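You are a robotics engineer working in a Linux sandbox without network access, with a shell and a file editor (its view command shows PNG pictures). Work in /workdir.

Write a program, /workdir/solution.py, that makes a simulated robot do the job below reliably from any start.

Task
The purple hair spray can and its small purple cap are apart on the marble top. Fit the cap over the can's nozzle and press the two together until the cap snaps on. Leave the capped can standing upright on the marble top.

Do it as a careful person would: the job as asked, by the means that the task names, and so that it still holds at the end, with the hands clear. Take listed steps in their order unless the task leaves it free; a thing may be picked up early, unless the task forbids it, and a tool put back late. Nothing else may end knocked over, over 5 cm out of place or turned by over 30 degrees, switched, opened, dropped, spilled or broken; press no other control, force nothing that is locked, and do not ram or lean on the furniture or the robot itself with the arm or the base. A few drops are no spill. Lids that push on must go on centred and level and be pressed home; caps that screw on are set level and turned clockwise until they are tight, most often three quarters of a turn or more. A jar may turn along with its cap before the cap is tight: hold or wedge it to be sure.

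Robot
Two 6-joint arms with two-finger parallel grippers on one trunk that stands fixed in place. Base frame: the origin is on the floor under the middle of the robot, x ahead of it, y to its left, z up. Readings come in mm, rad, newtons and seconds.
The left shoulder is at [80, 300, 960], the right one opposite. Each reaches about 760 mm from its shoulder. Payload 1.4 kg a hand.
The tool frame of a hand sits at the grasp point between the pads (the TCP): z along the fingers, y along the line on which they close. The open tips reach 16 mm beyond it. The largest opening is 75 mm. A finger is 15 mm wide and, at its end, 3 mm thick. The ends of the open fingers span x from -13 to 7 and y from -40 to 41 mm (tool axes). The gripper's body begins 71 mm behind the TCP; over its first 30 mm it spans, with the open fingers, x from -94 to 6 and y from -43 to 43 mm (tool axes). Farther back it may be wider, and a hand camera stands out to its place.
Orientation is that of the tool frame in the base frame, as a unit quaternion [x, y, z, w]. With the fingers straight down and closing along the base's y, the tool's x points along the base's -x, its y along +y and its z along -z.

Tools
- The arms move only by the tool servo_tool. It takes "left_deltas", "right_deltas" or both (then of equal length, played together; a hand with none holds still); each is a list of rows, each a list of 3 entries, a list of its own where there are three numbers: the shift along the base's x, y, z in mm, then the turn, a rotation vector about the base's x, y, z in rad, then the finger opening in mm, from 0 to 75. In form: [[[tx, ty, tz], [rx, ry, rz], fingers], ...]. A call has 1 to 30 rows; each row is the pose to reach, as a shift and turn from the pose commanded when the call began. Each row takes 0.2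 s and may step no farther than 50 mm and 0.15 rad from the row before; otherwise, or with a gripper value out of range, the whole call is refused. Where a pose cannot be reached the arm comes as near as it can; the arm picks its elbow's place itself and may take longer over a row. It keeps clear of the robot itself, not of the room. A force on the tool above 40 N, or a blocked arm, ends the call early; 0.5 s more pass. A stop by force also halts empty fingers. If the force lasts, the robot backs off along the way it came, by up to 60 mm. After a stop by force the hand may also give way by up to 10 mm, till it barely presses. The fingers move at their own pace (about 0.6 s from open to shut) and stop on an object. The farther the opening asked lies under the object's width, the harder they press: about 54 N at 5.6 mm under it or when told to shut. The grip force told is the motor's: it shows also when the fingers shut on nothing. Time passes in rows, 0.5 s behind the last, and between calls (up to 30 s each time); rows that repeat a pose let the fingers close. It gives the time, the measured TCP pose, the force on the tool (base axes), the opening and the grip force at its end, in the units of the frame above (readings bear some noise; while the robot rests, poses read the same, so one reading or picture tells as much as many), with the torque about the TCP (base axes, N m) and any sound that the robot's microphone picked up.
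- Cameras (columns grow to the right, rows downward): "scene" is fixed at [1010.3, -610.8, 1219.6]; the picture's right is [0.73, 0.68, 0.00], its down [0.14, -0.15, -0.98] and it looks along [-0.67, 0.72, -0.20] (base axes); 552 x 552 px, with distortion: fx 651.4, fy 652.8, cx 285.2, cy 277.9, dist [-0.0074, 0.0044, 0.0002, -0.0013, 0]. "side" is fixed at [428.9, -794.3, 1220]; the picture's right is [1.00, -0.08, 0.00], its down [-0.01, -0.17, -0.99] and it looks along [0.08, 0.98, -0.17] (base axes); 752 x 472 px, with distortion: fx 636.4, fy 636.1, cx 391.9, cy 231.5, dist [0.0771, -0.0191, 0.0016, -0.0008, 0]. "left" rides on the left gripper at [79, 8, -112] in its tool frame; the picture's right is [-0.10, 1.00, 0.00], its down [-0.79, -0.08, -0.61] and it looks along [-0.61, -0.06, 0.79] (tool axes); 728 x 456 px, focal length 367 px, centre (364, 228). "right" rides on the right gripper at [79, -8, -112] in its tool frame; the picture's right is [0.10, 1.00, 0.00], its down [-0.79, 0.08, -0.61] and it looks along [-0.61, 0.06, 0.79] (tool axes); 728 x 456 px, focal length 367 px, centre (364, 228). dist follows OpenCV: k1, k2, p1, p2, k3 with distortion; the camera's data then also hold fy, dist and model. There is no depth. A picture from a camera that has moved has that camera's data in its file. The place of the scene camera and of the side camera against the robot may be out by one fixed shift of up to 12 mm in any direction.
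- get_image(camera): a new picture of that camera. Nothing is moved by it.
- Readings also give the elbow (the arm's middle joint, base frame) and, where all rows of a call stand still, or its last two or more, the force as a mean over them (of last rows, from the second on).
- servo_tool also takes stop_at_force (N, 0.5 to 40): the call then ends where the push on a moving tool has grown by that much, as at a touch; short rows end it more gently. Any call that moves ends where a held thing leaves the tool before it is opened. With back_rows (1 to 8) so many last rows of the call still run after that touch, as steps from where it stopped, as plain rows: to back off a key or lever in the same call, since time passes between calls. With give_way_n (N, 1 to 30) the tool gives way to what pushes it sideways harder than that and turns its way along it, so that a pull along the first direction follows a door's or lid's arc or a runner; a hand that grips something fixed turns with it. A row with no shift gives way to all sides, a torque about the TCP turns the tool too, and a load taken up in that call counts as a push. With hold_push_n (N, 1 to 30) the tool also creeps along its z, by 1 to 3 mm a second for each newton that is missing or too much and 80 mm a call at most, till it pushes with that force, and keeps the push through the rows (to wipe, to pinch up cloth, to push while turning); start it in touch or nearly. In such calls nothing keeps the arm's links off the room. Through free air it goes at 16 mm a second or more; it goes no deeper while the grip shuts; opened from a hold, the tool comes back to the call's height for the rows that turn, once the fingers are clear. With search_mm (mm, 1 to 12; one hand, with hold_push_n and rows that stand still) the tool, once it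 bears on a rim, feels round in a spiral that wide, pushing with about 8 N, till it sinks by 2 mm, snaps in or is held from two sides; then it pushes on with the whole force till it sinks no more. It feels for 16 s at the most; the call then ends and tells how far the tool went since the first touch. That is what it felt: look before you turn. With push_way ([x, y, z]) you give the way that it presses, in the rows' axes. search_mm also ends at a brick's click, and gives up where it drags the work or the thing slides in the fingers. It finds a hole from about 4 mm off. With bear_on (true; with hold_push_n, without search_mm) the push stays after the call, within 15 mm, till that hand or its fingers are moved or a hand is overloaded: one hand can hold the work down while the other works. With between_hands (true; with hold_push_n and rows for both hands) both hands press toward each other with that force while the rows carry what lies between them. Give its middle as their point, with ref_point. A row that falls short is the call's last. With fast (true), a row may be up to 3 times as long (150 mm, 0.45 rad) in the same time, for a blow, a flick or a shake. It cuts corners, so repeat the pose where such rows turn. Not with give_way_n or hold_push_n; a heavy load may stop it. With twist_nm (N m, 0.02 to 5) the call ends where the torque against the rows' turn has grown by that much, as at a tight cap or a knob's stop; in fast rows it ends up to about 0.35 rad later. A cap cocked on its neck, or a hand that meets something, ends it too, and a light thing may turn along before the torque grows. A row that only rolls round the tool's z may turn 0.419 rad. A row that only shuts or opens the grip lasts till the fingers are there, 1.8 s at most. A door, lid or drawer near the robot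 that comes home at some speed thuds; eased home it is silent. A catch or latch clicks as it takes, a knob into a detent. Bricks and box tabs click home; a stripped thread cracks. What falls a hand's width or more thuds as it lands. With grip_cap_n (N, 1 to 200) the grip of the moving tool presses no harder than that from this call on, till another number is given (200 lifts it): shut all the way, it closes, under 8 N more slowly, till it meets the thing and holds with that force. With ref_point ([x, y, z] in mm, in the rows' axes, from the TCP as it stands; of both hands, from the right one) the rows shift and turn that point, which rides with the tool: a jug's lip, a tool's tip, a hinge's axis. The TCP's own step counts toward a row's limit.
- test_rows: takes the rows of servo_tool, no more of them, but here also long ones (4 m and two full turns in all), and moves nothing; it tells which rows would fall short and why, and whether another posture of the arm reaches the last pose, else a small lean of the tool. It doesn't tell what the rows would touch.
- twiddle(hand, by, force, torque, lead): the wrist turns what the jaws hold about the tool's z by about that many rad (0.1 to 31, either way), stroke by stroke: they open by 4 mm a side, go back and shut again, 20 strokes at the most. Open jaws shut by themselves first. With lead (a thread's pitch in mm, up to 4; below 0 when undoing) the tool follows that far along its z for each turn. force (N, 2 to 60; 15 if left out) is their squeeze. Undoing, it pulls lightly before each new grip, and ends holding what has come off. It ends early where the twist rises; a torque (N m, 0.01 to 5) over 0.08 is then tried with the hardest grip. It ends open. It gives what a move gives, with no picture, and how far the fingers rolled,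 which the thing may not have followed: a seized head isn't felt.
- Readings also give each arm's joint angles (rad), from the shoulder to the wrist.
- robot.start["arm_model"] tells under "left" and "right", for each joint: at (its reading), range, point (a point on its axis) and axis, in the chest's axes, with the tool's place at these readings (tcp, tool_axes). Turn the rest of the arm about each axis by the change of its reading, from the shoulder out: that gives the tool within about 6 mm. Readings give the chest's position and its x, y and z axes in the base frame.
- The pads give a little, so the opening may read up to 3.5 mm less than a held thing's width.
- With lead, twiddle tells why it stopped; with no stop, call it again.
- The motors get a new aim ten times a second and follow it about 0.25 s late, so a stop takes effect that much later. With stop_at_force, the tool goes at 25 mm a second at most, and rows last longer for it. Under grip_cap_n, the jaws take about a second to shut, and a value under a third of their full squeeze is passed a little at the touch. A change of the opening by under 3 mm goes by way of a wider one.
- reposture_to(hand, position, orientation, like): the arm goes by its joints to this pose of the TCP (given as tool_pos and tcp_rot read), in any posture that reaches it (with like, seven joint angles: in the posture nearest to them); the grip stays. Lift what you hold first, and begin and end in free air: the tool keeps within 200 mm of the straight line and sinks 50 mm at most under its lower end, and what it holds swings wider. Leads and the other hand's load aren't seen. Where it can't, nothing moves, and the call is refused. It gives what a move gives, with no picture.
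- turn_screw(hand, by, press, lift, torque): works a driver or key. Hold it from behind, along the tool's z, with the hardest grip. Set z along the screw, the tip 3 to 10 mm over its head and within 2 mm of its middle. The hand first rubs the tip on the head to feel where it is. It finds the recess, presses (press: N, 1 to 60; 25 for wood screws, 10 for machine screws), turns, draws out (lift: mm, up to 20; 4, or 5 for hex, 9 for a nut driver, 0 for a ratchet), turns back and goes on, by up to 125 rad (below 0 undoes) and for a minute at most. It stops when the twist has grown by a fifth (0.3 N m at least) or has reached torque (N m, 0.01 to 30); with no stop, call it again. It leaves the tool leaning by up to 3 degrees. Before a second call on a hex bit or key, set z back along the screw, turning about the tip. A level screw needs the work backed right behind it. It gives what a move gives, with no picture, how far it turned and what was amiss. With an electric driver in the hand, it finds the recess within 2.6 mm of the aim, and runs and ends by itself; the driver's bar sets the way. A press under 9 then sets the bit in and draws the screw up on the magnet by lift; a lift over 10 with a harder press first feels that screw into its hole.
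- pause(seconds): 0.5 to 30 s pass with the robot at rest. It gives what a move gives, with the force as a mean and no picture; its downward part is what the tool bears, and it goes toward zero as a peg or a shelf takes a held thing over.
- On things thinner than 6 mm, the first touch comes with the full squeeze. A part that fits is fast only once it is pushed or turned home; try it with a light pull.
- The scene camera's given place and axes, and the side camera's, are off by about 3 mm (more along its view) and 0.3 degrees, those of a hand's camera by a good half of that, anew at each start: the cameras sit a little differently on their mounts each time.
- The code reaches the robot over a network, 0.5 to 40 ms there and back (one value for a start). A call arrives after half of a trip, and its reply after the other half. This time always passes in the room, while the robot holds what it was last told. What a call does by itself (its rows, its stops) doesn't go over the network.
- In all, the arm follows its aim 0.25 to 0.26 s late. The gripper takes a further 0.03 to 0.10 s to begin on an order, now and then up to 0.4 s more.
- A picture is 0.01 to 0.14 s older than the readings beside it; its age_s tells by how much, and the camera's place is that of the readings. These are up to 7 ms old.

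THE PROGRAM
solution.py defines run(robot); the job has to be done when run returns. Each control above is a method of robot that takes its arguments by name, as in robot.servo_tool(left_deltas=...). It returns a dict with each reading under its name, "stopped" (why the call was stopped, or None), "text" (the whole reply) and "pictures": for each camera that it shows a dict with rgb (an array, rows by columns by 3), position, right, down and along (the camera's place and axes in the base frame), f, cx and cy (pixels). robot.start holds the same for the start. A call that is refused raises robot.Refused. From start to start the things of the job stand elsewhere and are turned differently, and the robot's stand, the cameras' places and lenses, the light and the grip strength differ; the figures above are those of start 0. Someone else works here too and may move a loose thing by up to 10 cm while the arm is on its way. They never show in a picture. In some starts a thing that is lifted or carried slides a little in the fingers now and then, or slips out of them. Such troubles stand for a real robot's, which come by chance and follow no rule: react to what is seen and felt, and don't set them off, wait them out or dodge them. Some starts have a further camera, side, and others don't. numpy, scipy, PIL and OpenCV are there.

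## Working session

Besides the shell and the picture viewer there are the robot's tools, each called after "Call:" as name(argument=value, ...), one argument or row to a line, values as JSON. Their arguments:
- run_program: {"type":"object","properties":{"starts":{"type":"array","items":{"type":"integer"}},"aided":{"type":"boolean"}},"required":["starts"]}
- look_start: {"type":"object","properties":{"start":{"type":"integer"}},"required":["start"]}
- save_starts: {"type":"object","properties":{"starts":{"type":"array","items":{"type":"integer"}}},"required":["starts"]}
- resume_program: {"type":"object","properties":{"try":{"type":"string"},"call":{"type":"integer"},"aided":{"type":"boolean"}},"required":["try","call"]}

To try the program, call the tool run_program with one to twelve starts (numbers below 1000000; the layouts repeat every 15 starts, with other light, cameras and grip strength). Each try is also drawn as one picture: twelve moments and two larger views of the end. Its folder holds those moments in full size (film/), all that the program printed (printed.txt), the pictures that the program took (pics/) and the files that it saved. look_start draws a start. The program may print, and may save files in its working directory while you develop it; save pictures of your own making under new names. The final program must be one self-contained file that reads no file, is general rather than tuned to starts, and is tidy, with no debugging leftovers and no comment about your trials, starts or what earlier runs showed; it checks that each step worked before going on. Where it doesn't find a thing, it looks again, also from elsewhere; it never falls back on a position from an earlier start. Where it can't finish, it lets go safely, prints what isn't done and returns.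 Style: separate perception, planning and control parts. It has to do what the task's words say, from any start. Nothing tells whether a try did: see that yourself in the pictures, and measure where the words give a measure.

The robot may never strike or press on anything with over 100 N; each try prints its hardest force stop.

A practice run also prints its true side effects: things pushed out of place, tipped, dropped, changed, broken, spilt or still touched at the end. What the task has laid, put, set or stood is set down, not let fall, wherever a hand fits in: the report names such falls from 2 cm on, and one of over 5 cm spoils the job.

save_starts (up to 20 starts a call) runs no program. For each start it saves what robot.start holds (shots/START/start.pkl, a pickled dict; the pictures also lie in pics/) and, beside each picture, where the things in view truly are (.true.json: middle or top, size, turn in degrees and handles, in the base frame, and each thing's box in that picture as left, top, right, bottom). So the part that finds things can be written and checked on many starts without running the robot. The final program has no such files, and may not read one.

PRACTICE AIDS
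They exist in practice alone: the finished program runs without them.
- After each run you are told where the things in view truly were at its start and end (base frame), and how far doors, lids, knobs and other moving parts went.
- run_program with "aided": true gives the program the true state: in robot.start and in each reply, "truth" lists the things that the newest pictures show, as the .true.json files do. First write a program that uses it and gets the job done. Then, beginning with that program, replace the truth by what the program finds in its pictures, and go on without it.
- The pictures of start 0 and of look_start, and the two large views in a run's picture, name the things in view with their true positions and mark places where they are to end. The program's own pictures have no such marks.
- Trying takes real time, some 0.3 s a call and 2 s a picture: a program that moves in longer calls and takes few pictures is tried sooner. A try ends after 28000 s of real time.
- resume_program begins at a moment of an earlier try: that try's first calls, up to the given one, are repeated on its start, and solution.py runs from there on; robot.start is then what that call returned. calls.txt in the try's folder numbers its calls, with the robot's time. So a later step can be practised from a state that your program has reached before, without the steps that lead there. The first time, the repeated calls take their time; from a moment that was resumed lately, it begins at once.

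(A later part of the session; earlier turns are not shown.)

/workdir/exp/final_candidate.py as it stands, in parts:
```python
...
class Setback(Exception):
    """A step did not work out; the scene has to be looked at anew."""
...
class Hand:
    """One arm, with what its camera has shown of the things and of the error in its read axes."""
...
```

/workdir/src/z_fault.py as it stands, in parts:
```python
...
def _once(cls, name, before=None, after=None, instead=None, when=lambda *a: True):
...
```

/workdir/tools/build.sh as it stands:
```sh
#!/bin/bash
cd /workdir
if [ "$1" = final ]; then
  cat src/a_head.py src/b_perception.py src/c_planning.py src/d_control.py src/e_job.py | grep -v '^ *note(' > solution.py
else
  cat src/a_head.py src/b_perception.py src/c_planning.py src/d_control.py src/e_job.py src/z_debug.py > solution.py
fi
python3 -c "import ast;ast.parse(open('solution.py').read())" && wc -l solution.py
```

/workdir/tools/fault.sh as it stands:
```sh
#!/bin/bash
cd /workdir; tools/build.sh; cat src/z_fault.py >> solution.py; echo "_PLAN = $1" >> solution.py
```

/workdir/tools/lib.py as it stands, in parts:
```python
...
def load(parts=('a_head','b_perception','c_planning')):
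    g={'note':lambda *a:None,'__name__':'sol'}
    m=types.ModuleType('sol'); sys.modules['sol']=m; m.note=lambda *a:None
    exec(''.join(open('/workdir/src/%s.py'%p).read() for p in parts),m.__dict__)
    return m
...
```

View /workdir/runs/017_start300013/film.png

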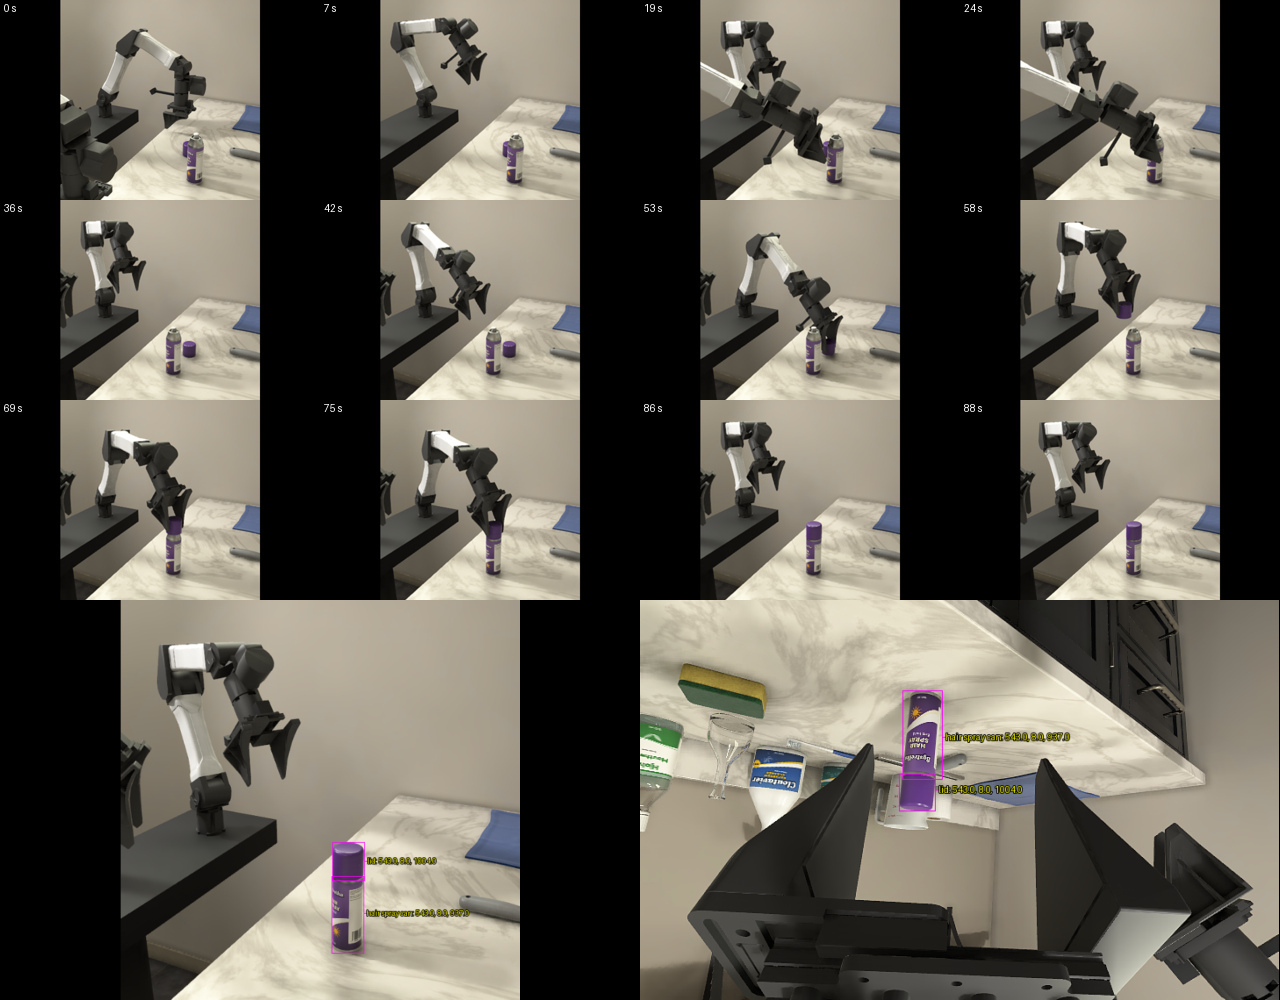

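```bash
cd /workdir && python3 - <<'EOF'
s=open('src/z_fault.py').read()
s=s.replace("_F = {","""def _half(job, hand):
    old = Hand.shift; n = []
    def shift(s, *a, **k):
        if k.get('pace') == 8 and len(n) <= 4:
            n.append(1)
            if len(n) == 5:
                old(s, -sum(x for x, _ in done), -sum(y for _, y in done), pace=30); raise Setback('injected: half pressed')
            done.append(a)
        old(s, *a, **k)
    done = []; Hand.shift = shift
_F = {
 'half': lambda: _once(Job, 'press_on', before=_half),""")
open('src/z_fault.py','w').write(s)
EOF
tools/fault.sh "{n:'half' for n in range(15)}"
```

```text
1042 solution.py
```

Call:
run_program(
  starts=[6,8,14],
  aided=true,
)

```text
start 6: the program ran to its end; ended at 121 s after 132 calls; force stops 0; side effects: none; picture: runs/018_start6/film.png
truly, at the start (base frame, mm): hair spray can middle [639.0, -70.0, 937.0], turned -153.0 degrees; lid middle [650.0, 80.0, 881.0], turned -90.0 degrees; top left drawer middle [726.0, 475.0, 693.0], slid to -0.0 (shut 0.0, open 420.0); sponge middle [820.0, -270.0, 876.0]
truly, at the end (base frame, mm): hair spray can middle [550.0, -21.0, 937.0], turned -141.0 degrees; lid middle [550.0, -21.0, 1004.0], turned -101.0 degrees
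truly, parts that move: top left drawer slides from 0 (shut) to 420 (open) mm: -0 at the start, -0 to -0 on the way, -0 at the end; left cupboard door turns from 0 (shut) to 105 (open) degrees: 0 at the start, 0 to 0 on the way, 0 at the end
FAULT half
Setback: injected: half pressed.
Done: the cap has snapped on and the can stands upright.

start 8: the program ran to its end; ended at 93 s after 102 calls; force stops 0; side effects: none; picture: runs/018_start8/film.png
truly, at the start (base frame, mm): hair spray can middle [459.0, -98.0, 937.0], turned -175.0 degrees; lid middle [550.0, 30.0, 881.0], turned -90.0 degrees; top left drawer middle [626.0, 425.0, 693.0], slid to -0.0 (shut 0.0, open 420.0); sponge middle [720.0, -320.0, 876.0]; right cupboard door middle [421.0, -246.0, 462.0], turned to 0.0 degrees (shut 0.0, open 105.0); top right drawer middle [626.0, -615.0, 693.0], slid to 0.0 (shut 0.0, open 420.0); microfibre cloth middle [811.0, 459.0, 863.0], its own corners [[645.0, 629.0, 863.0], [643.0, 305.0, 863.0], [966.0, 297.0, 865.0], [968.0, 620.0, 863.0]], 100% lying open; squeegee middle [770.0, 100.0, 872.0], turned -90.0 degrees
truly, at the end (base frame, mm): hair spray can middle [459.0, -98.0, 937.0], turned -175.0 degrees; lid middle [459.0, -98.0, 1004.0], turned -110.0 degrees
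truly, parts that move: top left drawer slides from 0 (shut) to 420 (open) mm: -0 at the start, -0 to -0 on the way, -0 at the end; right cupboard door turns from 0 (shut) to 105 (open) degrees: 0 at the start, 0 to 0 on the way, 0 at the end; top right drawer slides from 0 (shut) to 420 (open) mm: 0 at the start, 0 to 0 on the way, 0 at the end; left cupboard door turns from 0 (shut) to 105 (open) degrees: 0 at the start, 0 to 0 on the way, 0 at the end
FAULT half
Setback: injected: half pressed.
Done: the cap has snapped on and the can stands upright.

start 14: the program ran to its end; ended at 122 s after 134 calls; force stops 0; side effects: none; picture: runs/018_start14/film.png
truly, at the start (base frame, mm): hair spray can middle [523.0, -70.0, 937.0], turned 148.0 degrees; sponge middle [670.0, -320.0, 876.0]; lid middle [500.0, 30.0, 881.0], turned -90.0 degrees; top left drawer middle [576.0, 425.0, 693.0], slid to -0.0 (shut 0.0, open 420.0); plastic cup middle [690.0, -450.0, 910.0], turned -90.0 degrees; microfibre cloth middle [761.0, 459.0, 863.0], its own corners [[595.0, 629.0, 863.0], [593.0, 305.0, 863.0], [916.0, 297.0, 865.0], [918.0, 620.0, 863.0]], 100% lying open; squeegee middle [720.0, 100.0, 872.0], turned -90.0 degrees; top right drawer middle [576.0, -615.0, 693.0], slid to 0.0 (shut 0.0, open 420.0); right cupboard door middle [371.0, -246.0, 462.0], turned to 0.0 degrees (shut 0.0, open 105.0); bud vase middle [830.0, -300.0, 935.0], turned -90.0 degrees
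truly, at the end (base frame, mm): hair spray can middle [522.0, -70.0, 937.0], turned 148.0 degrees; lid middle [522.0, -70.0, 1004.0], turned -98.0 degrees; sponge middle [670.0, -320.0, 876.0]
truly, parts that move: top left drawer slides from 0 (shut) to 420 (open) mm: -0 at the start, -0 to -0 on the way, -0 at the end; top right drawer slides from 0 (shut) to 420 (open) mm: 0 at the start, 0 to 0 on the way, 0 at the end; right cupboard door turns from 0 (shut) to 105 (open) degrees: 0 at the start, 0 to 0 on the way, 0 at the end; left cupboard door turns from 0 (shut) to 105 (open) degrees: 0 at the start, 0 to 0 on the way, 0 at the end; glass spray trigger turns from 0 (shut) to 20 (open) degrees: -0 at the start, -0 to -0 on the way, -0 at the end; bathroom spray trigger turns from 0 (shut) to 20 (open) degrees: -0 at the start, -0 to -0 on the way, -0 at the end
FAULT half
Setback: injected: half pressed.
Done: the cap has snapped on and the can stands upright.
```

```bash
cd /workdir && for d in runs/018*; do echo $d $(grep -E 'SETBACK|heard: snap' $d/log.txt | cut -c1-50 | tr '\n' ';'); done; tools/build.sh final; md5sum solution.py exp/final_candidate.py
```

```text
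runs/018_start14 [79] SETBACK injected: half pressed;[127] ! servo_tool None ['heard: snap'];
runs/018_start6 [79] SETBACK injected: half pressed;[125] ! servo_tool None ['heard: snap'];
runs/018_start8 [51] SETBACK injected: half pressed;[95] ! servo_tool None ['heard: snap'];
1000 solution.py
9ac7b046bffb9be2e116d60cc5d8aec5  solution.py
9ac7b046bffb9be2e116d60cc5d8aec5  exp/final_candidate.py
```

Call:
run_program(
  starts=[480010,480011,480012,480013,480015,480021,812347,923459,555554,67893,4444,31416],
)

```text
start 480010: the program ran to its end; ended at 60 s after 67 calls; force stops 0; side effects: none; picture: runs/019_start480010/film.png
truly, at the start (base frame, mm): hair spray can middle [533.0, -154.0, 937.0], turned -13.0 degrees; lid middle [550.0, 30.0, 881.0], turned -90.0 degrees; sponge middle [720.0, -320.0, 876.0]; top left drawer middle [626.0, 425.0, 693.0], slid to -0.0 (shut 0.0, open 420.0); plastic cup middle [740.0, -450.0, 910.0], turned -90.0 degrees; right cupboard door middle [421.0, -246.0, 462.0], turned to 0.0 degrees (shut 0.0, open 105.0); top right drawer middle [626.0, -615.0, 693.0], slid to 0.0 (shut 0.0, open 420.0); squeegee middle [770.0, 100.0, 872.0], turned -90.0 degrees; microfibre cloth middle [811.0, 459.0, 863.0], its own corners [[645.0, 629.0, 863.0], [643.0, 305.0, 863.0], [966.0, 297.0, 865.0], [968.0, 620.0, 863.0]], 100% lying open
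truly, at the end (base frame, mm): hair spray can middle [533.0, -154.0, 937.0], turned -13.0 degrees; lid middle [533.0, -154.0, 1004.0], turned -107.0 degrees
truly, parts that move: top left drawer slides from 0 (shut) to 420 (open) mm: -0 at the start, -0 to -0 on the way, -0 at the end; right cupboard door turns from 0 (shut) to 105 (open) degrees: 0 at the start, 0 to 0 on the way, 0 at the end; top right drawer slides from 0 (shut) to 420 (open) mm: 0 at the start, 0 to 0 on the way, 0 at the end; left cupboard door turns from 0 (shut) to 105 (open) degrees: 0 at the start, 0 to 0 on the way, 0 at the end
Done: the cap has snapped on and the can stands upright.

start 480011: the program ran to its end; ended at 67 s after 73 calls; force stops 0; side effects: none; picture: runs/019_start480011/film.png
truly, at the start (base frame, mm): hair spray can middle [583.0, -231.0, 937.0], turned 138.0 degrees; lid middle [550.0, 80.0, 881.0], turned -90.0 degrees; sponge middle [720.0, -270.0, 876.0]; top left drawer middle [626.0, 475.0, 693.0], slid to -0.0 (shut 0.0, open 420.0); plastic cup middle [740.0, -400.0, 910.0], turned -90.0 degrees; top right drawer middle [626.0, -565.0, 693.0], slid to 0.0 (shut 0.0, open 420.0); squeegee middle [770.0, 150.0, 872.0], turned -90.0 degrees; right cupboard door middle [421.0, -196.0, 462.0], turned to 0.0 degrees (shut 0.0, open 105.0)
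truly, at the end (base frame, mm): hair spray can middle [583.0, -231.0, 937.0], turned 138.0 degrees; lid middle [583.0, -231.0, 1004.0], turned -121.0 degrees; sponge middle [720.0, -270.0, 876.0]
truly, parts that move: top left drawer slides from 0 (shut) to 420 (open) mm: -0 at the start, -0 to -0 on the way, -0 at the end; top right drawer slides from 0 (shut) to 420 (open) mm: 0 at the start, 0 to 0 on the way, 0 at the end; right cupboard door turns from 0 (shut) to 105 (open) degrees: 0 at the start, 0 to 0 on the way, 0 at the end; left cupboard door turns from 0 (shut) to 105 (open) degrees: 0 at the start, 0 to 0 on the way, 0 at the end; soap dispenser pump slides from 0 (shut) to 13 (open) mm: -0 at the start, -0 to -0 on the way, -0 at the end; bathroom spray trigger turns from 0 (shut) to 20 (open) degrees: -0 at the start, -0 to -0 on the way, -0 at the end
Done: the cap has snapped on and the can stands upright.

start 480012: the program ran to its end; ended at 57 s after 61 calls; force stops 0; side effects: none; picture: runs/019_start480012/film.png
truly, at the start (base frame, mm): hair spray can middle [489.0, -159.0, 937.0], turned -64.0 degrees; lid middle [500.0, 80.0, 881.0], turned -90.0 degrees; sponge middle [670.0, -270.0, 876.0]; plastic cup middle [690.0, -400.0, 910.0], turned -90.0 degrees; top left drawer middle [576.0, 475.0, 693.0], slid to -0.0 (shut 0.0, open 420.0); squeegee middle [720.0, 150.0, 872.0], turned -90.0 degrees; microfibre cloth middle [761.0, 509.0, 863.0], its own corners [[595.0, 679.0, 863.0], [593.0, 355.0, 863.0], [916.0, 347.0, 865.0], [918.0, 670.0, 863.0]], 100% lying open; bud vase middle [830.0, -250.0, 935.0], turned -90.0 degrees; right cupboard door middle [371.0, -196.0, 462.0], turned to 0.0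 degrees (shut 0.0, open 105.0)
truly, at the end (base frame, mm): hair spray can middle [489.0, -159.0, 937.0], turned -64.0 degrees; lid middle [489.0, -159.0, 1004.0], turned -111.0 degrees; sponge middle [670.0, -270.0, 876.0]
truly, parts that move: top left drawer slides from 0 (shut) to 420 (open) mm: -0 at the start, -0 to -0 on the way, -0 at the end; right cupboard door turns from 0 (shut) to 105 (open) degrees: 0 at the start, 0 to 0 on the way, 0 at the end; left cupboard door turns from 0 (shut) to 105 (open) degrees: 0 at the start, 0 to 0 on the way, 0 at the end; glass spray trigger turns from 0 (shut) to 20 (open) degrees: -0 at the start, -0 to -0 on the way, -0 at the end
Done: the cap has snapped on and the can stands upright.

start 480013: the program ran to its end; ended at 90 s after 101 calls; force stops 0; side effects: none; picture: runs/019_start480013/film.png
truly, at the start (base frame, mm): hair spray can middle [616.0, -3.0, 937.0], turned -48.0 degrees; lid middle [550.0, 130.0, 881.0], turned -90.0 degrees; plastic cup middle [740.0, -350.0, 910.0], turned -90.0 degrees; top right drawer middle [626.0, -515.0, 693.0], slid to 0.0 (shut 0.0, open 420.0); top left drawer middle [626.0, 525.0, 693.0], slid to -0.0 (shut 0.0, open 420.0); squeegee middle [770.0, 200.0, 872.0], turned -90.0 degrees
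truly, at the end (base frame, mm): hair spray can middle [544.0, -3.0, 937.0], turned -44.0 degrees; lid middle [544.0, -3.0, 1004.0], turned -103.0 degrees
truly, parts that move: top right drawer slides from 0 (shut) to 420 (open) mm: 0 at the start, 0 to 0 on the way, 0 at the end; top left drawer slides from 0 (shut) to 420 (open) mm: -0 at the start, -0 to -0 on the way, -0 at the end; bathroom spray trigger turns from 0 (shut) to 20 (open) degrees: -0 at the start, -0 to -0 on the way, -0 at the end; glass spray trigger turns from 0 (shut) to 20 (open) degrees: -0 at the start, -0 to -0 on the way, -0 at the end; left cupboard door turns from 0 (shut) to 105 (open) degrees: 0 at the start, 0 to 0 on the way, 0 at the end
Setback: a move was stopped: stopped in row 2 (left hand): the arm was blocked; the commanded pose is now the measured one.
Done: the cap has snapped on and the can stands upright.

start 480015: the program ran to its end; ended at 115 s after 123 calls; force stops 0; side effects: none; picture: runs/019_start480015/film.png
truly, at the start (base frame, mm): hair spray can middle [594.0, -154.0, 937.0], turned -88.0 degrees; lid middle [650.0, 180.0, 881.0], turned -90.0 degrees; top right drawer middle [726.0, -465.0, 693.0], slid to 0.0 (shut 0.0, open 420.0); sponge middle [820.0, -170.0, 876.0]; plastic cup middle [840.0, -300.0, 910.0], turned -90.0 degrees
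truly, at the end (base frame, mm): hair spray can middle [547.0, -25.0, 937.0], turned -70.0 degrees; lid middle [547.0, -25.0, 1004.0], turned -114.0 degrees
truly, parts that move: top right drawer slides from 0 (shut) to 420 (open) mm: 0 at the start, 0 to 0 on the way, 0 at the end; left cupboard door turns from 0 (shut) to 105 (open) degrees: 0 at the start, 0 to 0 on the way, 0 at the end; top left drawer slides from 0 (shut) to 420 (open) mm: -0 at the start, -0 to -0 on the way, -0 at the end
Done: the cap has snapped on and the can stands upright.

start 480021: the program ran to its end; ended at 117 s after 123 calls; force stops 0; side effects: none; picture: runs/019_start480021/film.png
truly, at the start (base frame, mm): hair spray can middle [639.0, -70.0, 937.0], turned -153.0 degrees; lid middle [650.0, 80.0, 881.0], turned -90.0 degrees; top left drawer middle [726.0, 475.0, 693.0], slid to -0.0 (shut 0.0, open 420.0); sponge middle [820.0, -270.0, 876.0]
truly, at the end (base frame, mm): hair spray can middle [536.0, -16.0, 937.0], turned -144.0 degrees; lid middle [536.0, -16.0, 1004.0], turned -130.0 degrees
truly, parts that move: top left drawer slides from 0 (shut) to 420 (open) mm: -0 at the start, -0 to -0 on the way, -0 at the end; left cupboard door turns from 0 (shut) to 105 (open) degrees: 0 at the start, 0 to 0 on the way, 0 at the end
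Setback: a move was stopped: stopped in row 7 (left hand): the held thing left the tool; the commanded pose is now the measured one.
Done: the cap has snapped on and the can stands upright.

start 812347: the program ran to its end; ended at 63 s after 66 calls; force stops 0; side effects: none; picture: runs/019_start812347/film.png
truly, at the start (base frame, mm): hair spray can middle [568.0, -32.0, 937.0], turned -164.0 degrees; lid middle [500.0, 80.0, 881.0], turned -90.0 degrees; sponge middle [670.0, -270.0, 876.0]; plastic cup middle [690.0, -400.0, 910.0], turned -90.0 degrees; top left drawer middle [576.0, 475.0, 693.0], slid to -0.0 (shut 0.0, open 420.0); squeegee middle [720.0, 150.0, 872.0], turned -90.0 degrees; microfibre cloth middle [761.0, 509.0, 863.0], its own corners [[595.0, 679.0, 863.0], [593.0, 355.0, 863.0], [916.0, 347.0, 865.0], [918.0, 670.0, 863.0]], 100% lying open; right cupboard door middle [371.0, -196.0, 462.0], turned to 0.0 degrees (shut 0.0, open 105.0); bud vase middle [830.0, -250.0, 935.0], turned -90.0 degrees
truly, at the end (base frame, mm): hair spray can middle [568.0, -32.0, 937.0], turned -164.0 degrees; lid middle [568.0, -32.0, 1004.0], turned -100.0 degrees; sponge middle [670.0, -270.0, 876.0]
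truly, parts that move: top left drawer slides from 0 (shut) to 420 (open) mm: -0 at the start, -0 to -0 on the way, -0 at the end; right cupboard door turns from 0 (shut) to 105 (open) degrees: 0 at the start, 0 to 0 on the way, 0 at the end; left cupboard door turns from 0 (shut) to 105 (open) degrees: 0 at the start, 0 to 0 on the way, 0 at the end; glass spray trigger turns from 0 (shut) to 20 (open) degrees: -0 at the start, -0 to -0 on the way, -0 at the end; bathroom spray trigger turns from 0 (shut) to 20 (open) degrees: -0 at the start, -0 to -0 on the way, -0 at the end
Done: the cap has snapped on and the can stands upright.

start 923459: the program ran to its end; ended at 67 s after 77 calls; force stops 0; side effects: none; picture: runs/019_start923459/film.png
truly, at the start (base frame, mm): hair spray can middle [523.0, -70.0, 937.0], turned 148.0 degrees; sponge middle [670.0, -320.0, 876.0]; lid middle [500.0, 30.0, 881.0], turned -90.0 degrees; plastic cup middle [690.0, -450.0, 910.0], turned -90.0 degrees; squeegee middle [720.0, 100.0, 872.0], turned -90.0 degrees; microfibre cloth middle [761.0, 459.0, 863.0], its own corners [[595.0, 629.0, 863.0], [593.0, 305.0, 863.0], [916.0, 297.0, 865.0], [918.0, 620.0, 863.0]], 100% lying open; right cupboard door middle [371.0, -246.0, 462.0], turned to 0.0 degrees (shut 0.0, open 105.0); bud vase middle [830.0, -300.0, 935.0], turned -90.0 degrees
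truly, at the end (base frame, mm): hair spray can middle [524.0, -69.0, 937.0], turned 148.0 degrees; lid middle [524.0, -69.0, 1004.0], turned -97.0 degrees; sponge middle [670.0, -320.0, 876.0]
truly, parts that move: right cupboard door turns from 0 (shut) to 105 (open) degrees: 0 at the start, 0 to 0 on the way, 0 at the end; top left drawer slides from 0 (shut) to 420 (open) mm: -0 at the start, -0 to -0 on the way, -0 at the end; left cupboard door turns from 0 (shut) to 105 (open) degrees: 0 at the start, 0 to 0 on the way, 0 at the end; glass spray trigger turns from 0 (shut) to 20 (open) degrees: -0 at the start, -0 to -0 on the way, -0 at the end; bathroom spray trigger turns from 0 (shut) to 20 (open) degrees: -0 at the start, -0 to -0 on the way, -0 at the end
Done: the cap has snapped on and the can stands upright.

start 555554: the program ran to its end; ended at 63 s after 66 calls; force stops 0; side effects: none; picture: runs/019_start555554/film.png
truly, at the start (base frame, mm): hair spray can middle [523.0, -70.0, 937.0], turned 148.0 degrees; sponge middle [670.0, -320.0, 876.0]; lid middle [500.0, 30.0, 881.0], turned -90.0 degrees; plastic cup middle [690.0, -450.0, 910.0], turned -90.0 degrees; microfibre cloth middle [761.0, 459.0, 863.0], its own corners [[595.0, 629.0, 863.0], [593.0, 305.0, 863.0], [916.0, 297.0, 865.0], [918.0, 620.0, 863.0]], 100% lying open; squeegee middle [720.0, 100.0, 872.0], turned -90.0 degrees; right cupboard door middle [371.0, -246.0, 462.0], turned to 0.0 degrees (shut 0.0, open 105.0); bud vase middle [830.0, -300.0, 935.0], turned -90.0 degrees
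truly, at the end (base frame, mm): hair spray can middle [519.0, -67.0, 937.0], turned 148.0 degrees; lid middle [519.0, -67.0, 1004.0], turned -97.0 degrees; sponge middle [670.0, -320.0, 876.0]
truly, parts that move: right cupboard door turns from 0 (shut) to 105 (open) degrees: 0 at the start, 0 to 0 on the way, 0 at the end; top left drawer slides from 0 (shut) to 420 (open) mm: -0 at the start, -0 to -0 on the way, -0 at the end; left cupboard door turns from 0 (shut) to 105 (open) degrees: 0 at the start, 0 to 0 on the way, 0 at the end; glass spray trigger turns from 0 (shut) to 20 (open) degrees: -0 at the start, -0 to -0 on the way, -0 at the end; bathroom spray trigger turns from 0 (shut) to 20 (open) degrees: -0 at the start, -0 to -0 on the way, -0 at the end
Done: the cap has snapped on and the can stands upright.

start 67893: the program ran to its end; ended at 66 s after 71 calls; force stops 0; side effects: none; picture: runs/019_start67893/film.png
truly, at the start (base frame, mm): hair spray can middle [482.0, -209.0, 937.0], turned 117.0 degrees; lid middle [550.0, 80.0, 881.0], turned -90.0 degrees; top left drawer middle [626.0, 475.0, 693.0], slid to -0.0 (shut 0.0, open 420.0); top right drawer middle [626.0, -565.0, 693.0], slid to 0.0 (shut 0.0, open 420.0); right cupboard door middle [421.0, -196.0, 462.0], turned to 0.0 degrees (shut 0.0, open 105.0)
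truly, at the end (base frame, mm): hair spray can middle [482.0, -209.0, 937.0], turned 117.0 degrees; lid middle [482.0, -209.0, 1004.0], turned -115.0 degrees
truly, parts that move: top left drawer slides from 0 (shut) to 420 (open) mm: -0 at the start, -0 to -0 on the way, -0 at the end; top right drawer slides from 0 (shut) to 420 (open) mm: 0 at the start, 0 to 0 on the way, 0 at the end; right cupboard door turns from 0 (shut) to 105 (open) degrees: 0 at the start, 0 to 0 on the way, 0 at the end; left cupboard door turns from 0 (shut) to 105 (open) degrees: 0 at the start, 0 to 0 on the way, 0 at the end
Done: the cap has snapped on and the can stands upright.

start 4444: the program ran to its end; ended at 60 s after 62 calls; force stops 0; side effects: none; picture: runs/019_start4444/film.png
truly, at the start (base frame, mm): hair spray can middle [539.0, -108.0, 937.0], turned 150.0 degrees; lid middle [500.0, 80.0, 881.0], turned -90.0 degrees; sponge middle [670.0, -270.0, 876.0]; plastic cup middle [690.0, -400.0, 910.0], turned -90.0 degrees; squeegee middle [720.0, 150.0, 872.0], turned -90.0 degrees; microfibre cloth middle [761.0, 509.0, 863.0], its own corners [[595.0, 679.0, 863.0], [593.0, 355.0, 863.0], [916.0, 347.0, 865.0], [918.0, 670.0, 863.0]], 100% lying open; bud vase middle [830.0, -250.0, 935.0], turned -90.0 degrees; right cupboard door middle [371.0, -196.0, 462.0], turned to 0.0 degrees (shut 0.0, open 105.0)
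truly, at the end (base frame, mm): hair spray can middle [539.0, -108.0, 937.0], turned 150.0 degrees; lid middle [539.0, -108.0, 1004.0], turned -107.0 degrees; sponge middle [670.0, -270.0, 876.0]
truly, parts that move: right cupboard door turns from 0 (shut) to 105 (open) degrees: 0 at the start, 0 to 0 on the way, 0 at the end; left cupboard door turns from 0 (shut) to 105 (open) degrees: 0 at the start, 0 to 0 on the way, 0 at the end; glass spray trigger turns from 0 (shut) to 20 (open) degrees: -0 at the start, -0 to -0 on the way, -0 at the end; bathroom spray trigger turns from 0 (shut) to 20 (open) degrees: -0 at the start, -0 to -0 on the way, -0 at the end
Done: the cap has snapped on and the can stands upright.

start 31416: the program ran to its end; ended at 86 s after 91 calls; force stops 0; side effects: none; picture: runs/019_start31416/film.png
truly, at the start (base frame, mm): hair spray can middle [639.0, -70.0, 937.0], turned -153.0 degrees; lid middle [650.0, 80.0, 881.0], turned -90.0 degrees; top left drawer middle [726.0, 475.0, 693.0], slid to -0.0 (shut 0.0, open 420.0); sponge middle [820.0, -270.0, 876.0]
truly, at the end (base frame, mm): hair spray can middle [525.0, -14.0, 937.0], turned -154.0 degrees; lid middle [525.0, -14.0, 1004.0], turned -104.0 degrees
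truly, parts that move: top left drawer slides from 0 (shut) to 420 (open) mm: -0 at the start, -0 to -0 on the way, -0 at the end; left cupboard door turns from 0 (shut) to 105 (open) degrees: 0 at the start, 0 to 0 on the way, 0 at the end
Done: the cap has snapped on and the can stands upright.
```

View /workdir/runs/019_start480021/film.png

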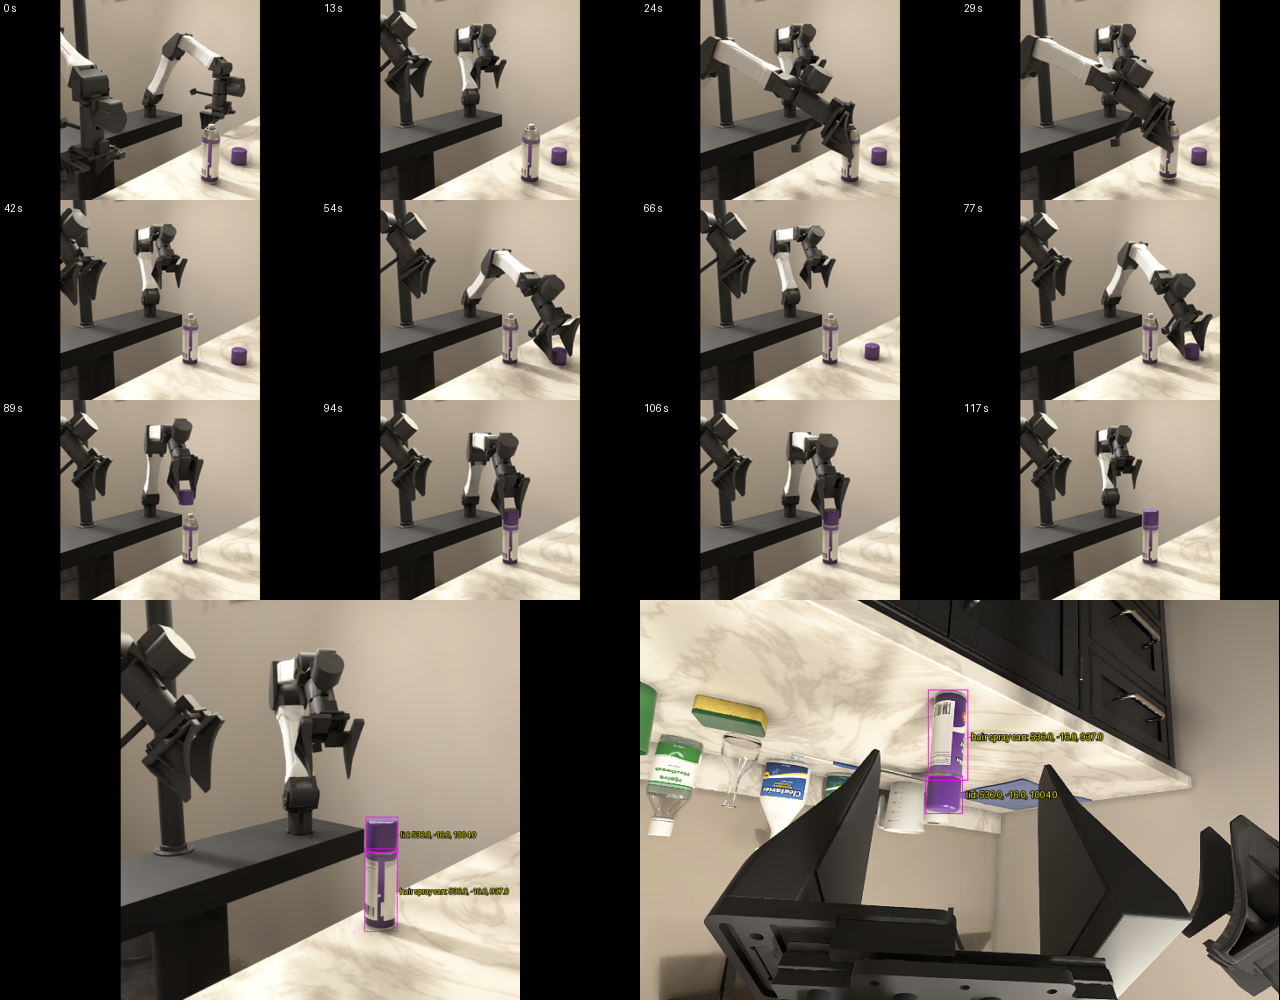

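```bash
cd /workdir && tail -14 runs/019_start480013/calls.txt | awk '{printf "%s:%s:%s ",$1,$2,substr($4,1,3)}'; echo; sed -n '36,80p' runs/019_start480021/calls.txt | awk '{printf "%s:%s:%s ",$1,$2,substr($4,1,3)}'; echo; python3 - <<'EOF'
import json,glob,os
for f in sorted(glob.glob('runs/019_start480021/pics/*left.json'))[3:16]:
    print(os.path.basename(f)[:3],[round(x) for x in json.load(open(f))['position']],end='; ')
EOF
md5sum solution.py
```

```text
88:77.2:ser 89:78.3:ser 90:79.4:ser 91:80.5:ser 92:81.4:ser 93:82.8:ser 94:83.9:ser 95:83.9:get 96:85.3:ser 97:88.0:ser 98:88.9:ser 99:88.9:get 100:90.0:ser 101:90.0:get 
36:38.6:ser 37:38.7:get 38:39.9:ser 39:40.0:get 40:41.5:ser 41:41.5:get 42:43.2:ser 43:43.2:get 44:44.3:ser 45:46.4:ser 46:46.4:get 47:48.1:ser 48:48.2:get 49:49.9:ser 50:50.6:ser 51:50.6:get 52:52.0:ser 53:52.0:get 54:53.1:ser 55:53.9:ser 56:54.6:ser 57:56.1:ser 58:57.1:ser 59:57.9:ser 60:57.9:get 61:60.6:ser 62:61.8:ser 63:64.5:ser 64:66.0:ser 65:66.9:ser 66:66.9:get 67:68.4:ser 68:68.4:get 69:69.9:ser 70:71.8:ser 71:71.8:get 72:73.6:ser 73:73.6:get 74:75.3:ser 75:75.3:get 76:76.8:ser 77:77.5:ser 78:78.2:ser 79:78.2:get 80:79.4:ser 
053 [359, 186, 988]; 056 [424, 163, 956]; 059 [480, 156, 930]; 061 [524, 142, 909]; 069 [523, 138, 924]; 077 [179, 256, 1089]; 083 [329, 218, 985]; 085 [394, 192, 956]; 087 [445, 169, 930]; 092 [486, 152, 907]; 099 [486, 152, 923]; 103 [347, 116, 1085]; 107 [384, 90, 1078]; 9ac7b046bffb9be2e116d60cc5d8aec5  solution.py
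```

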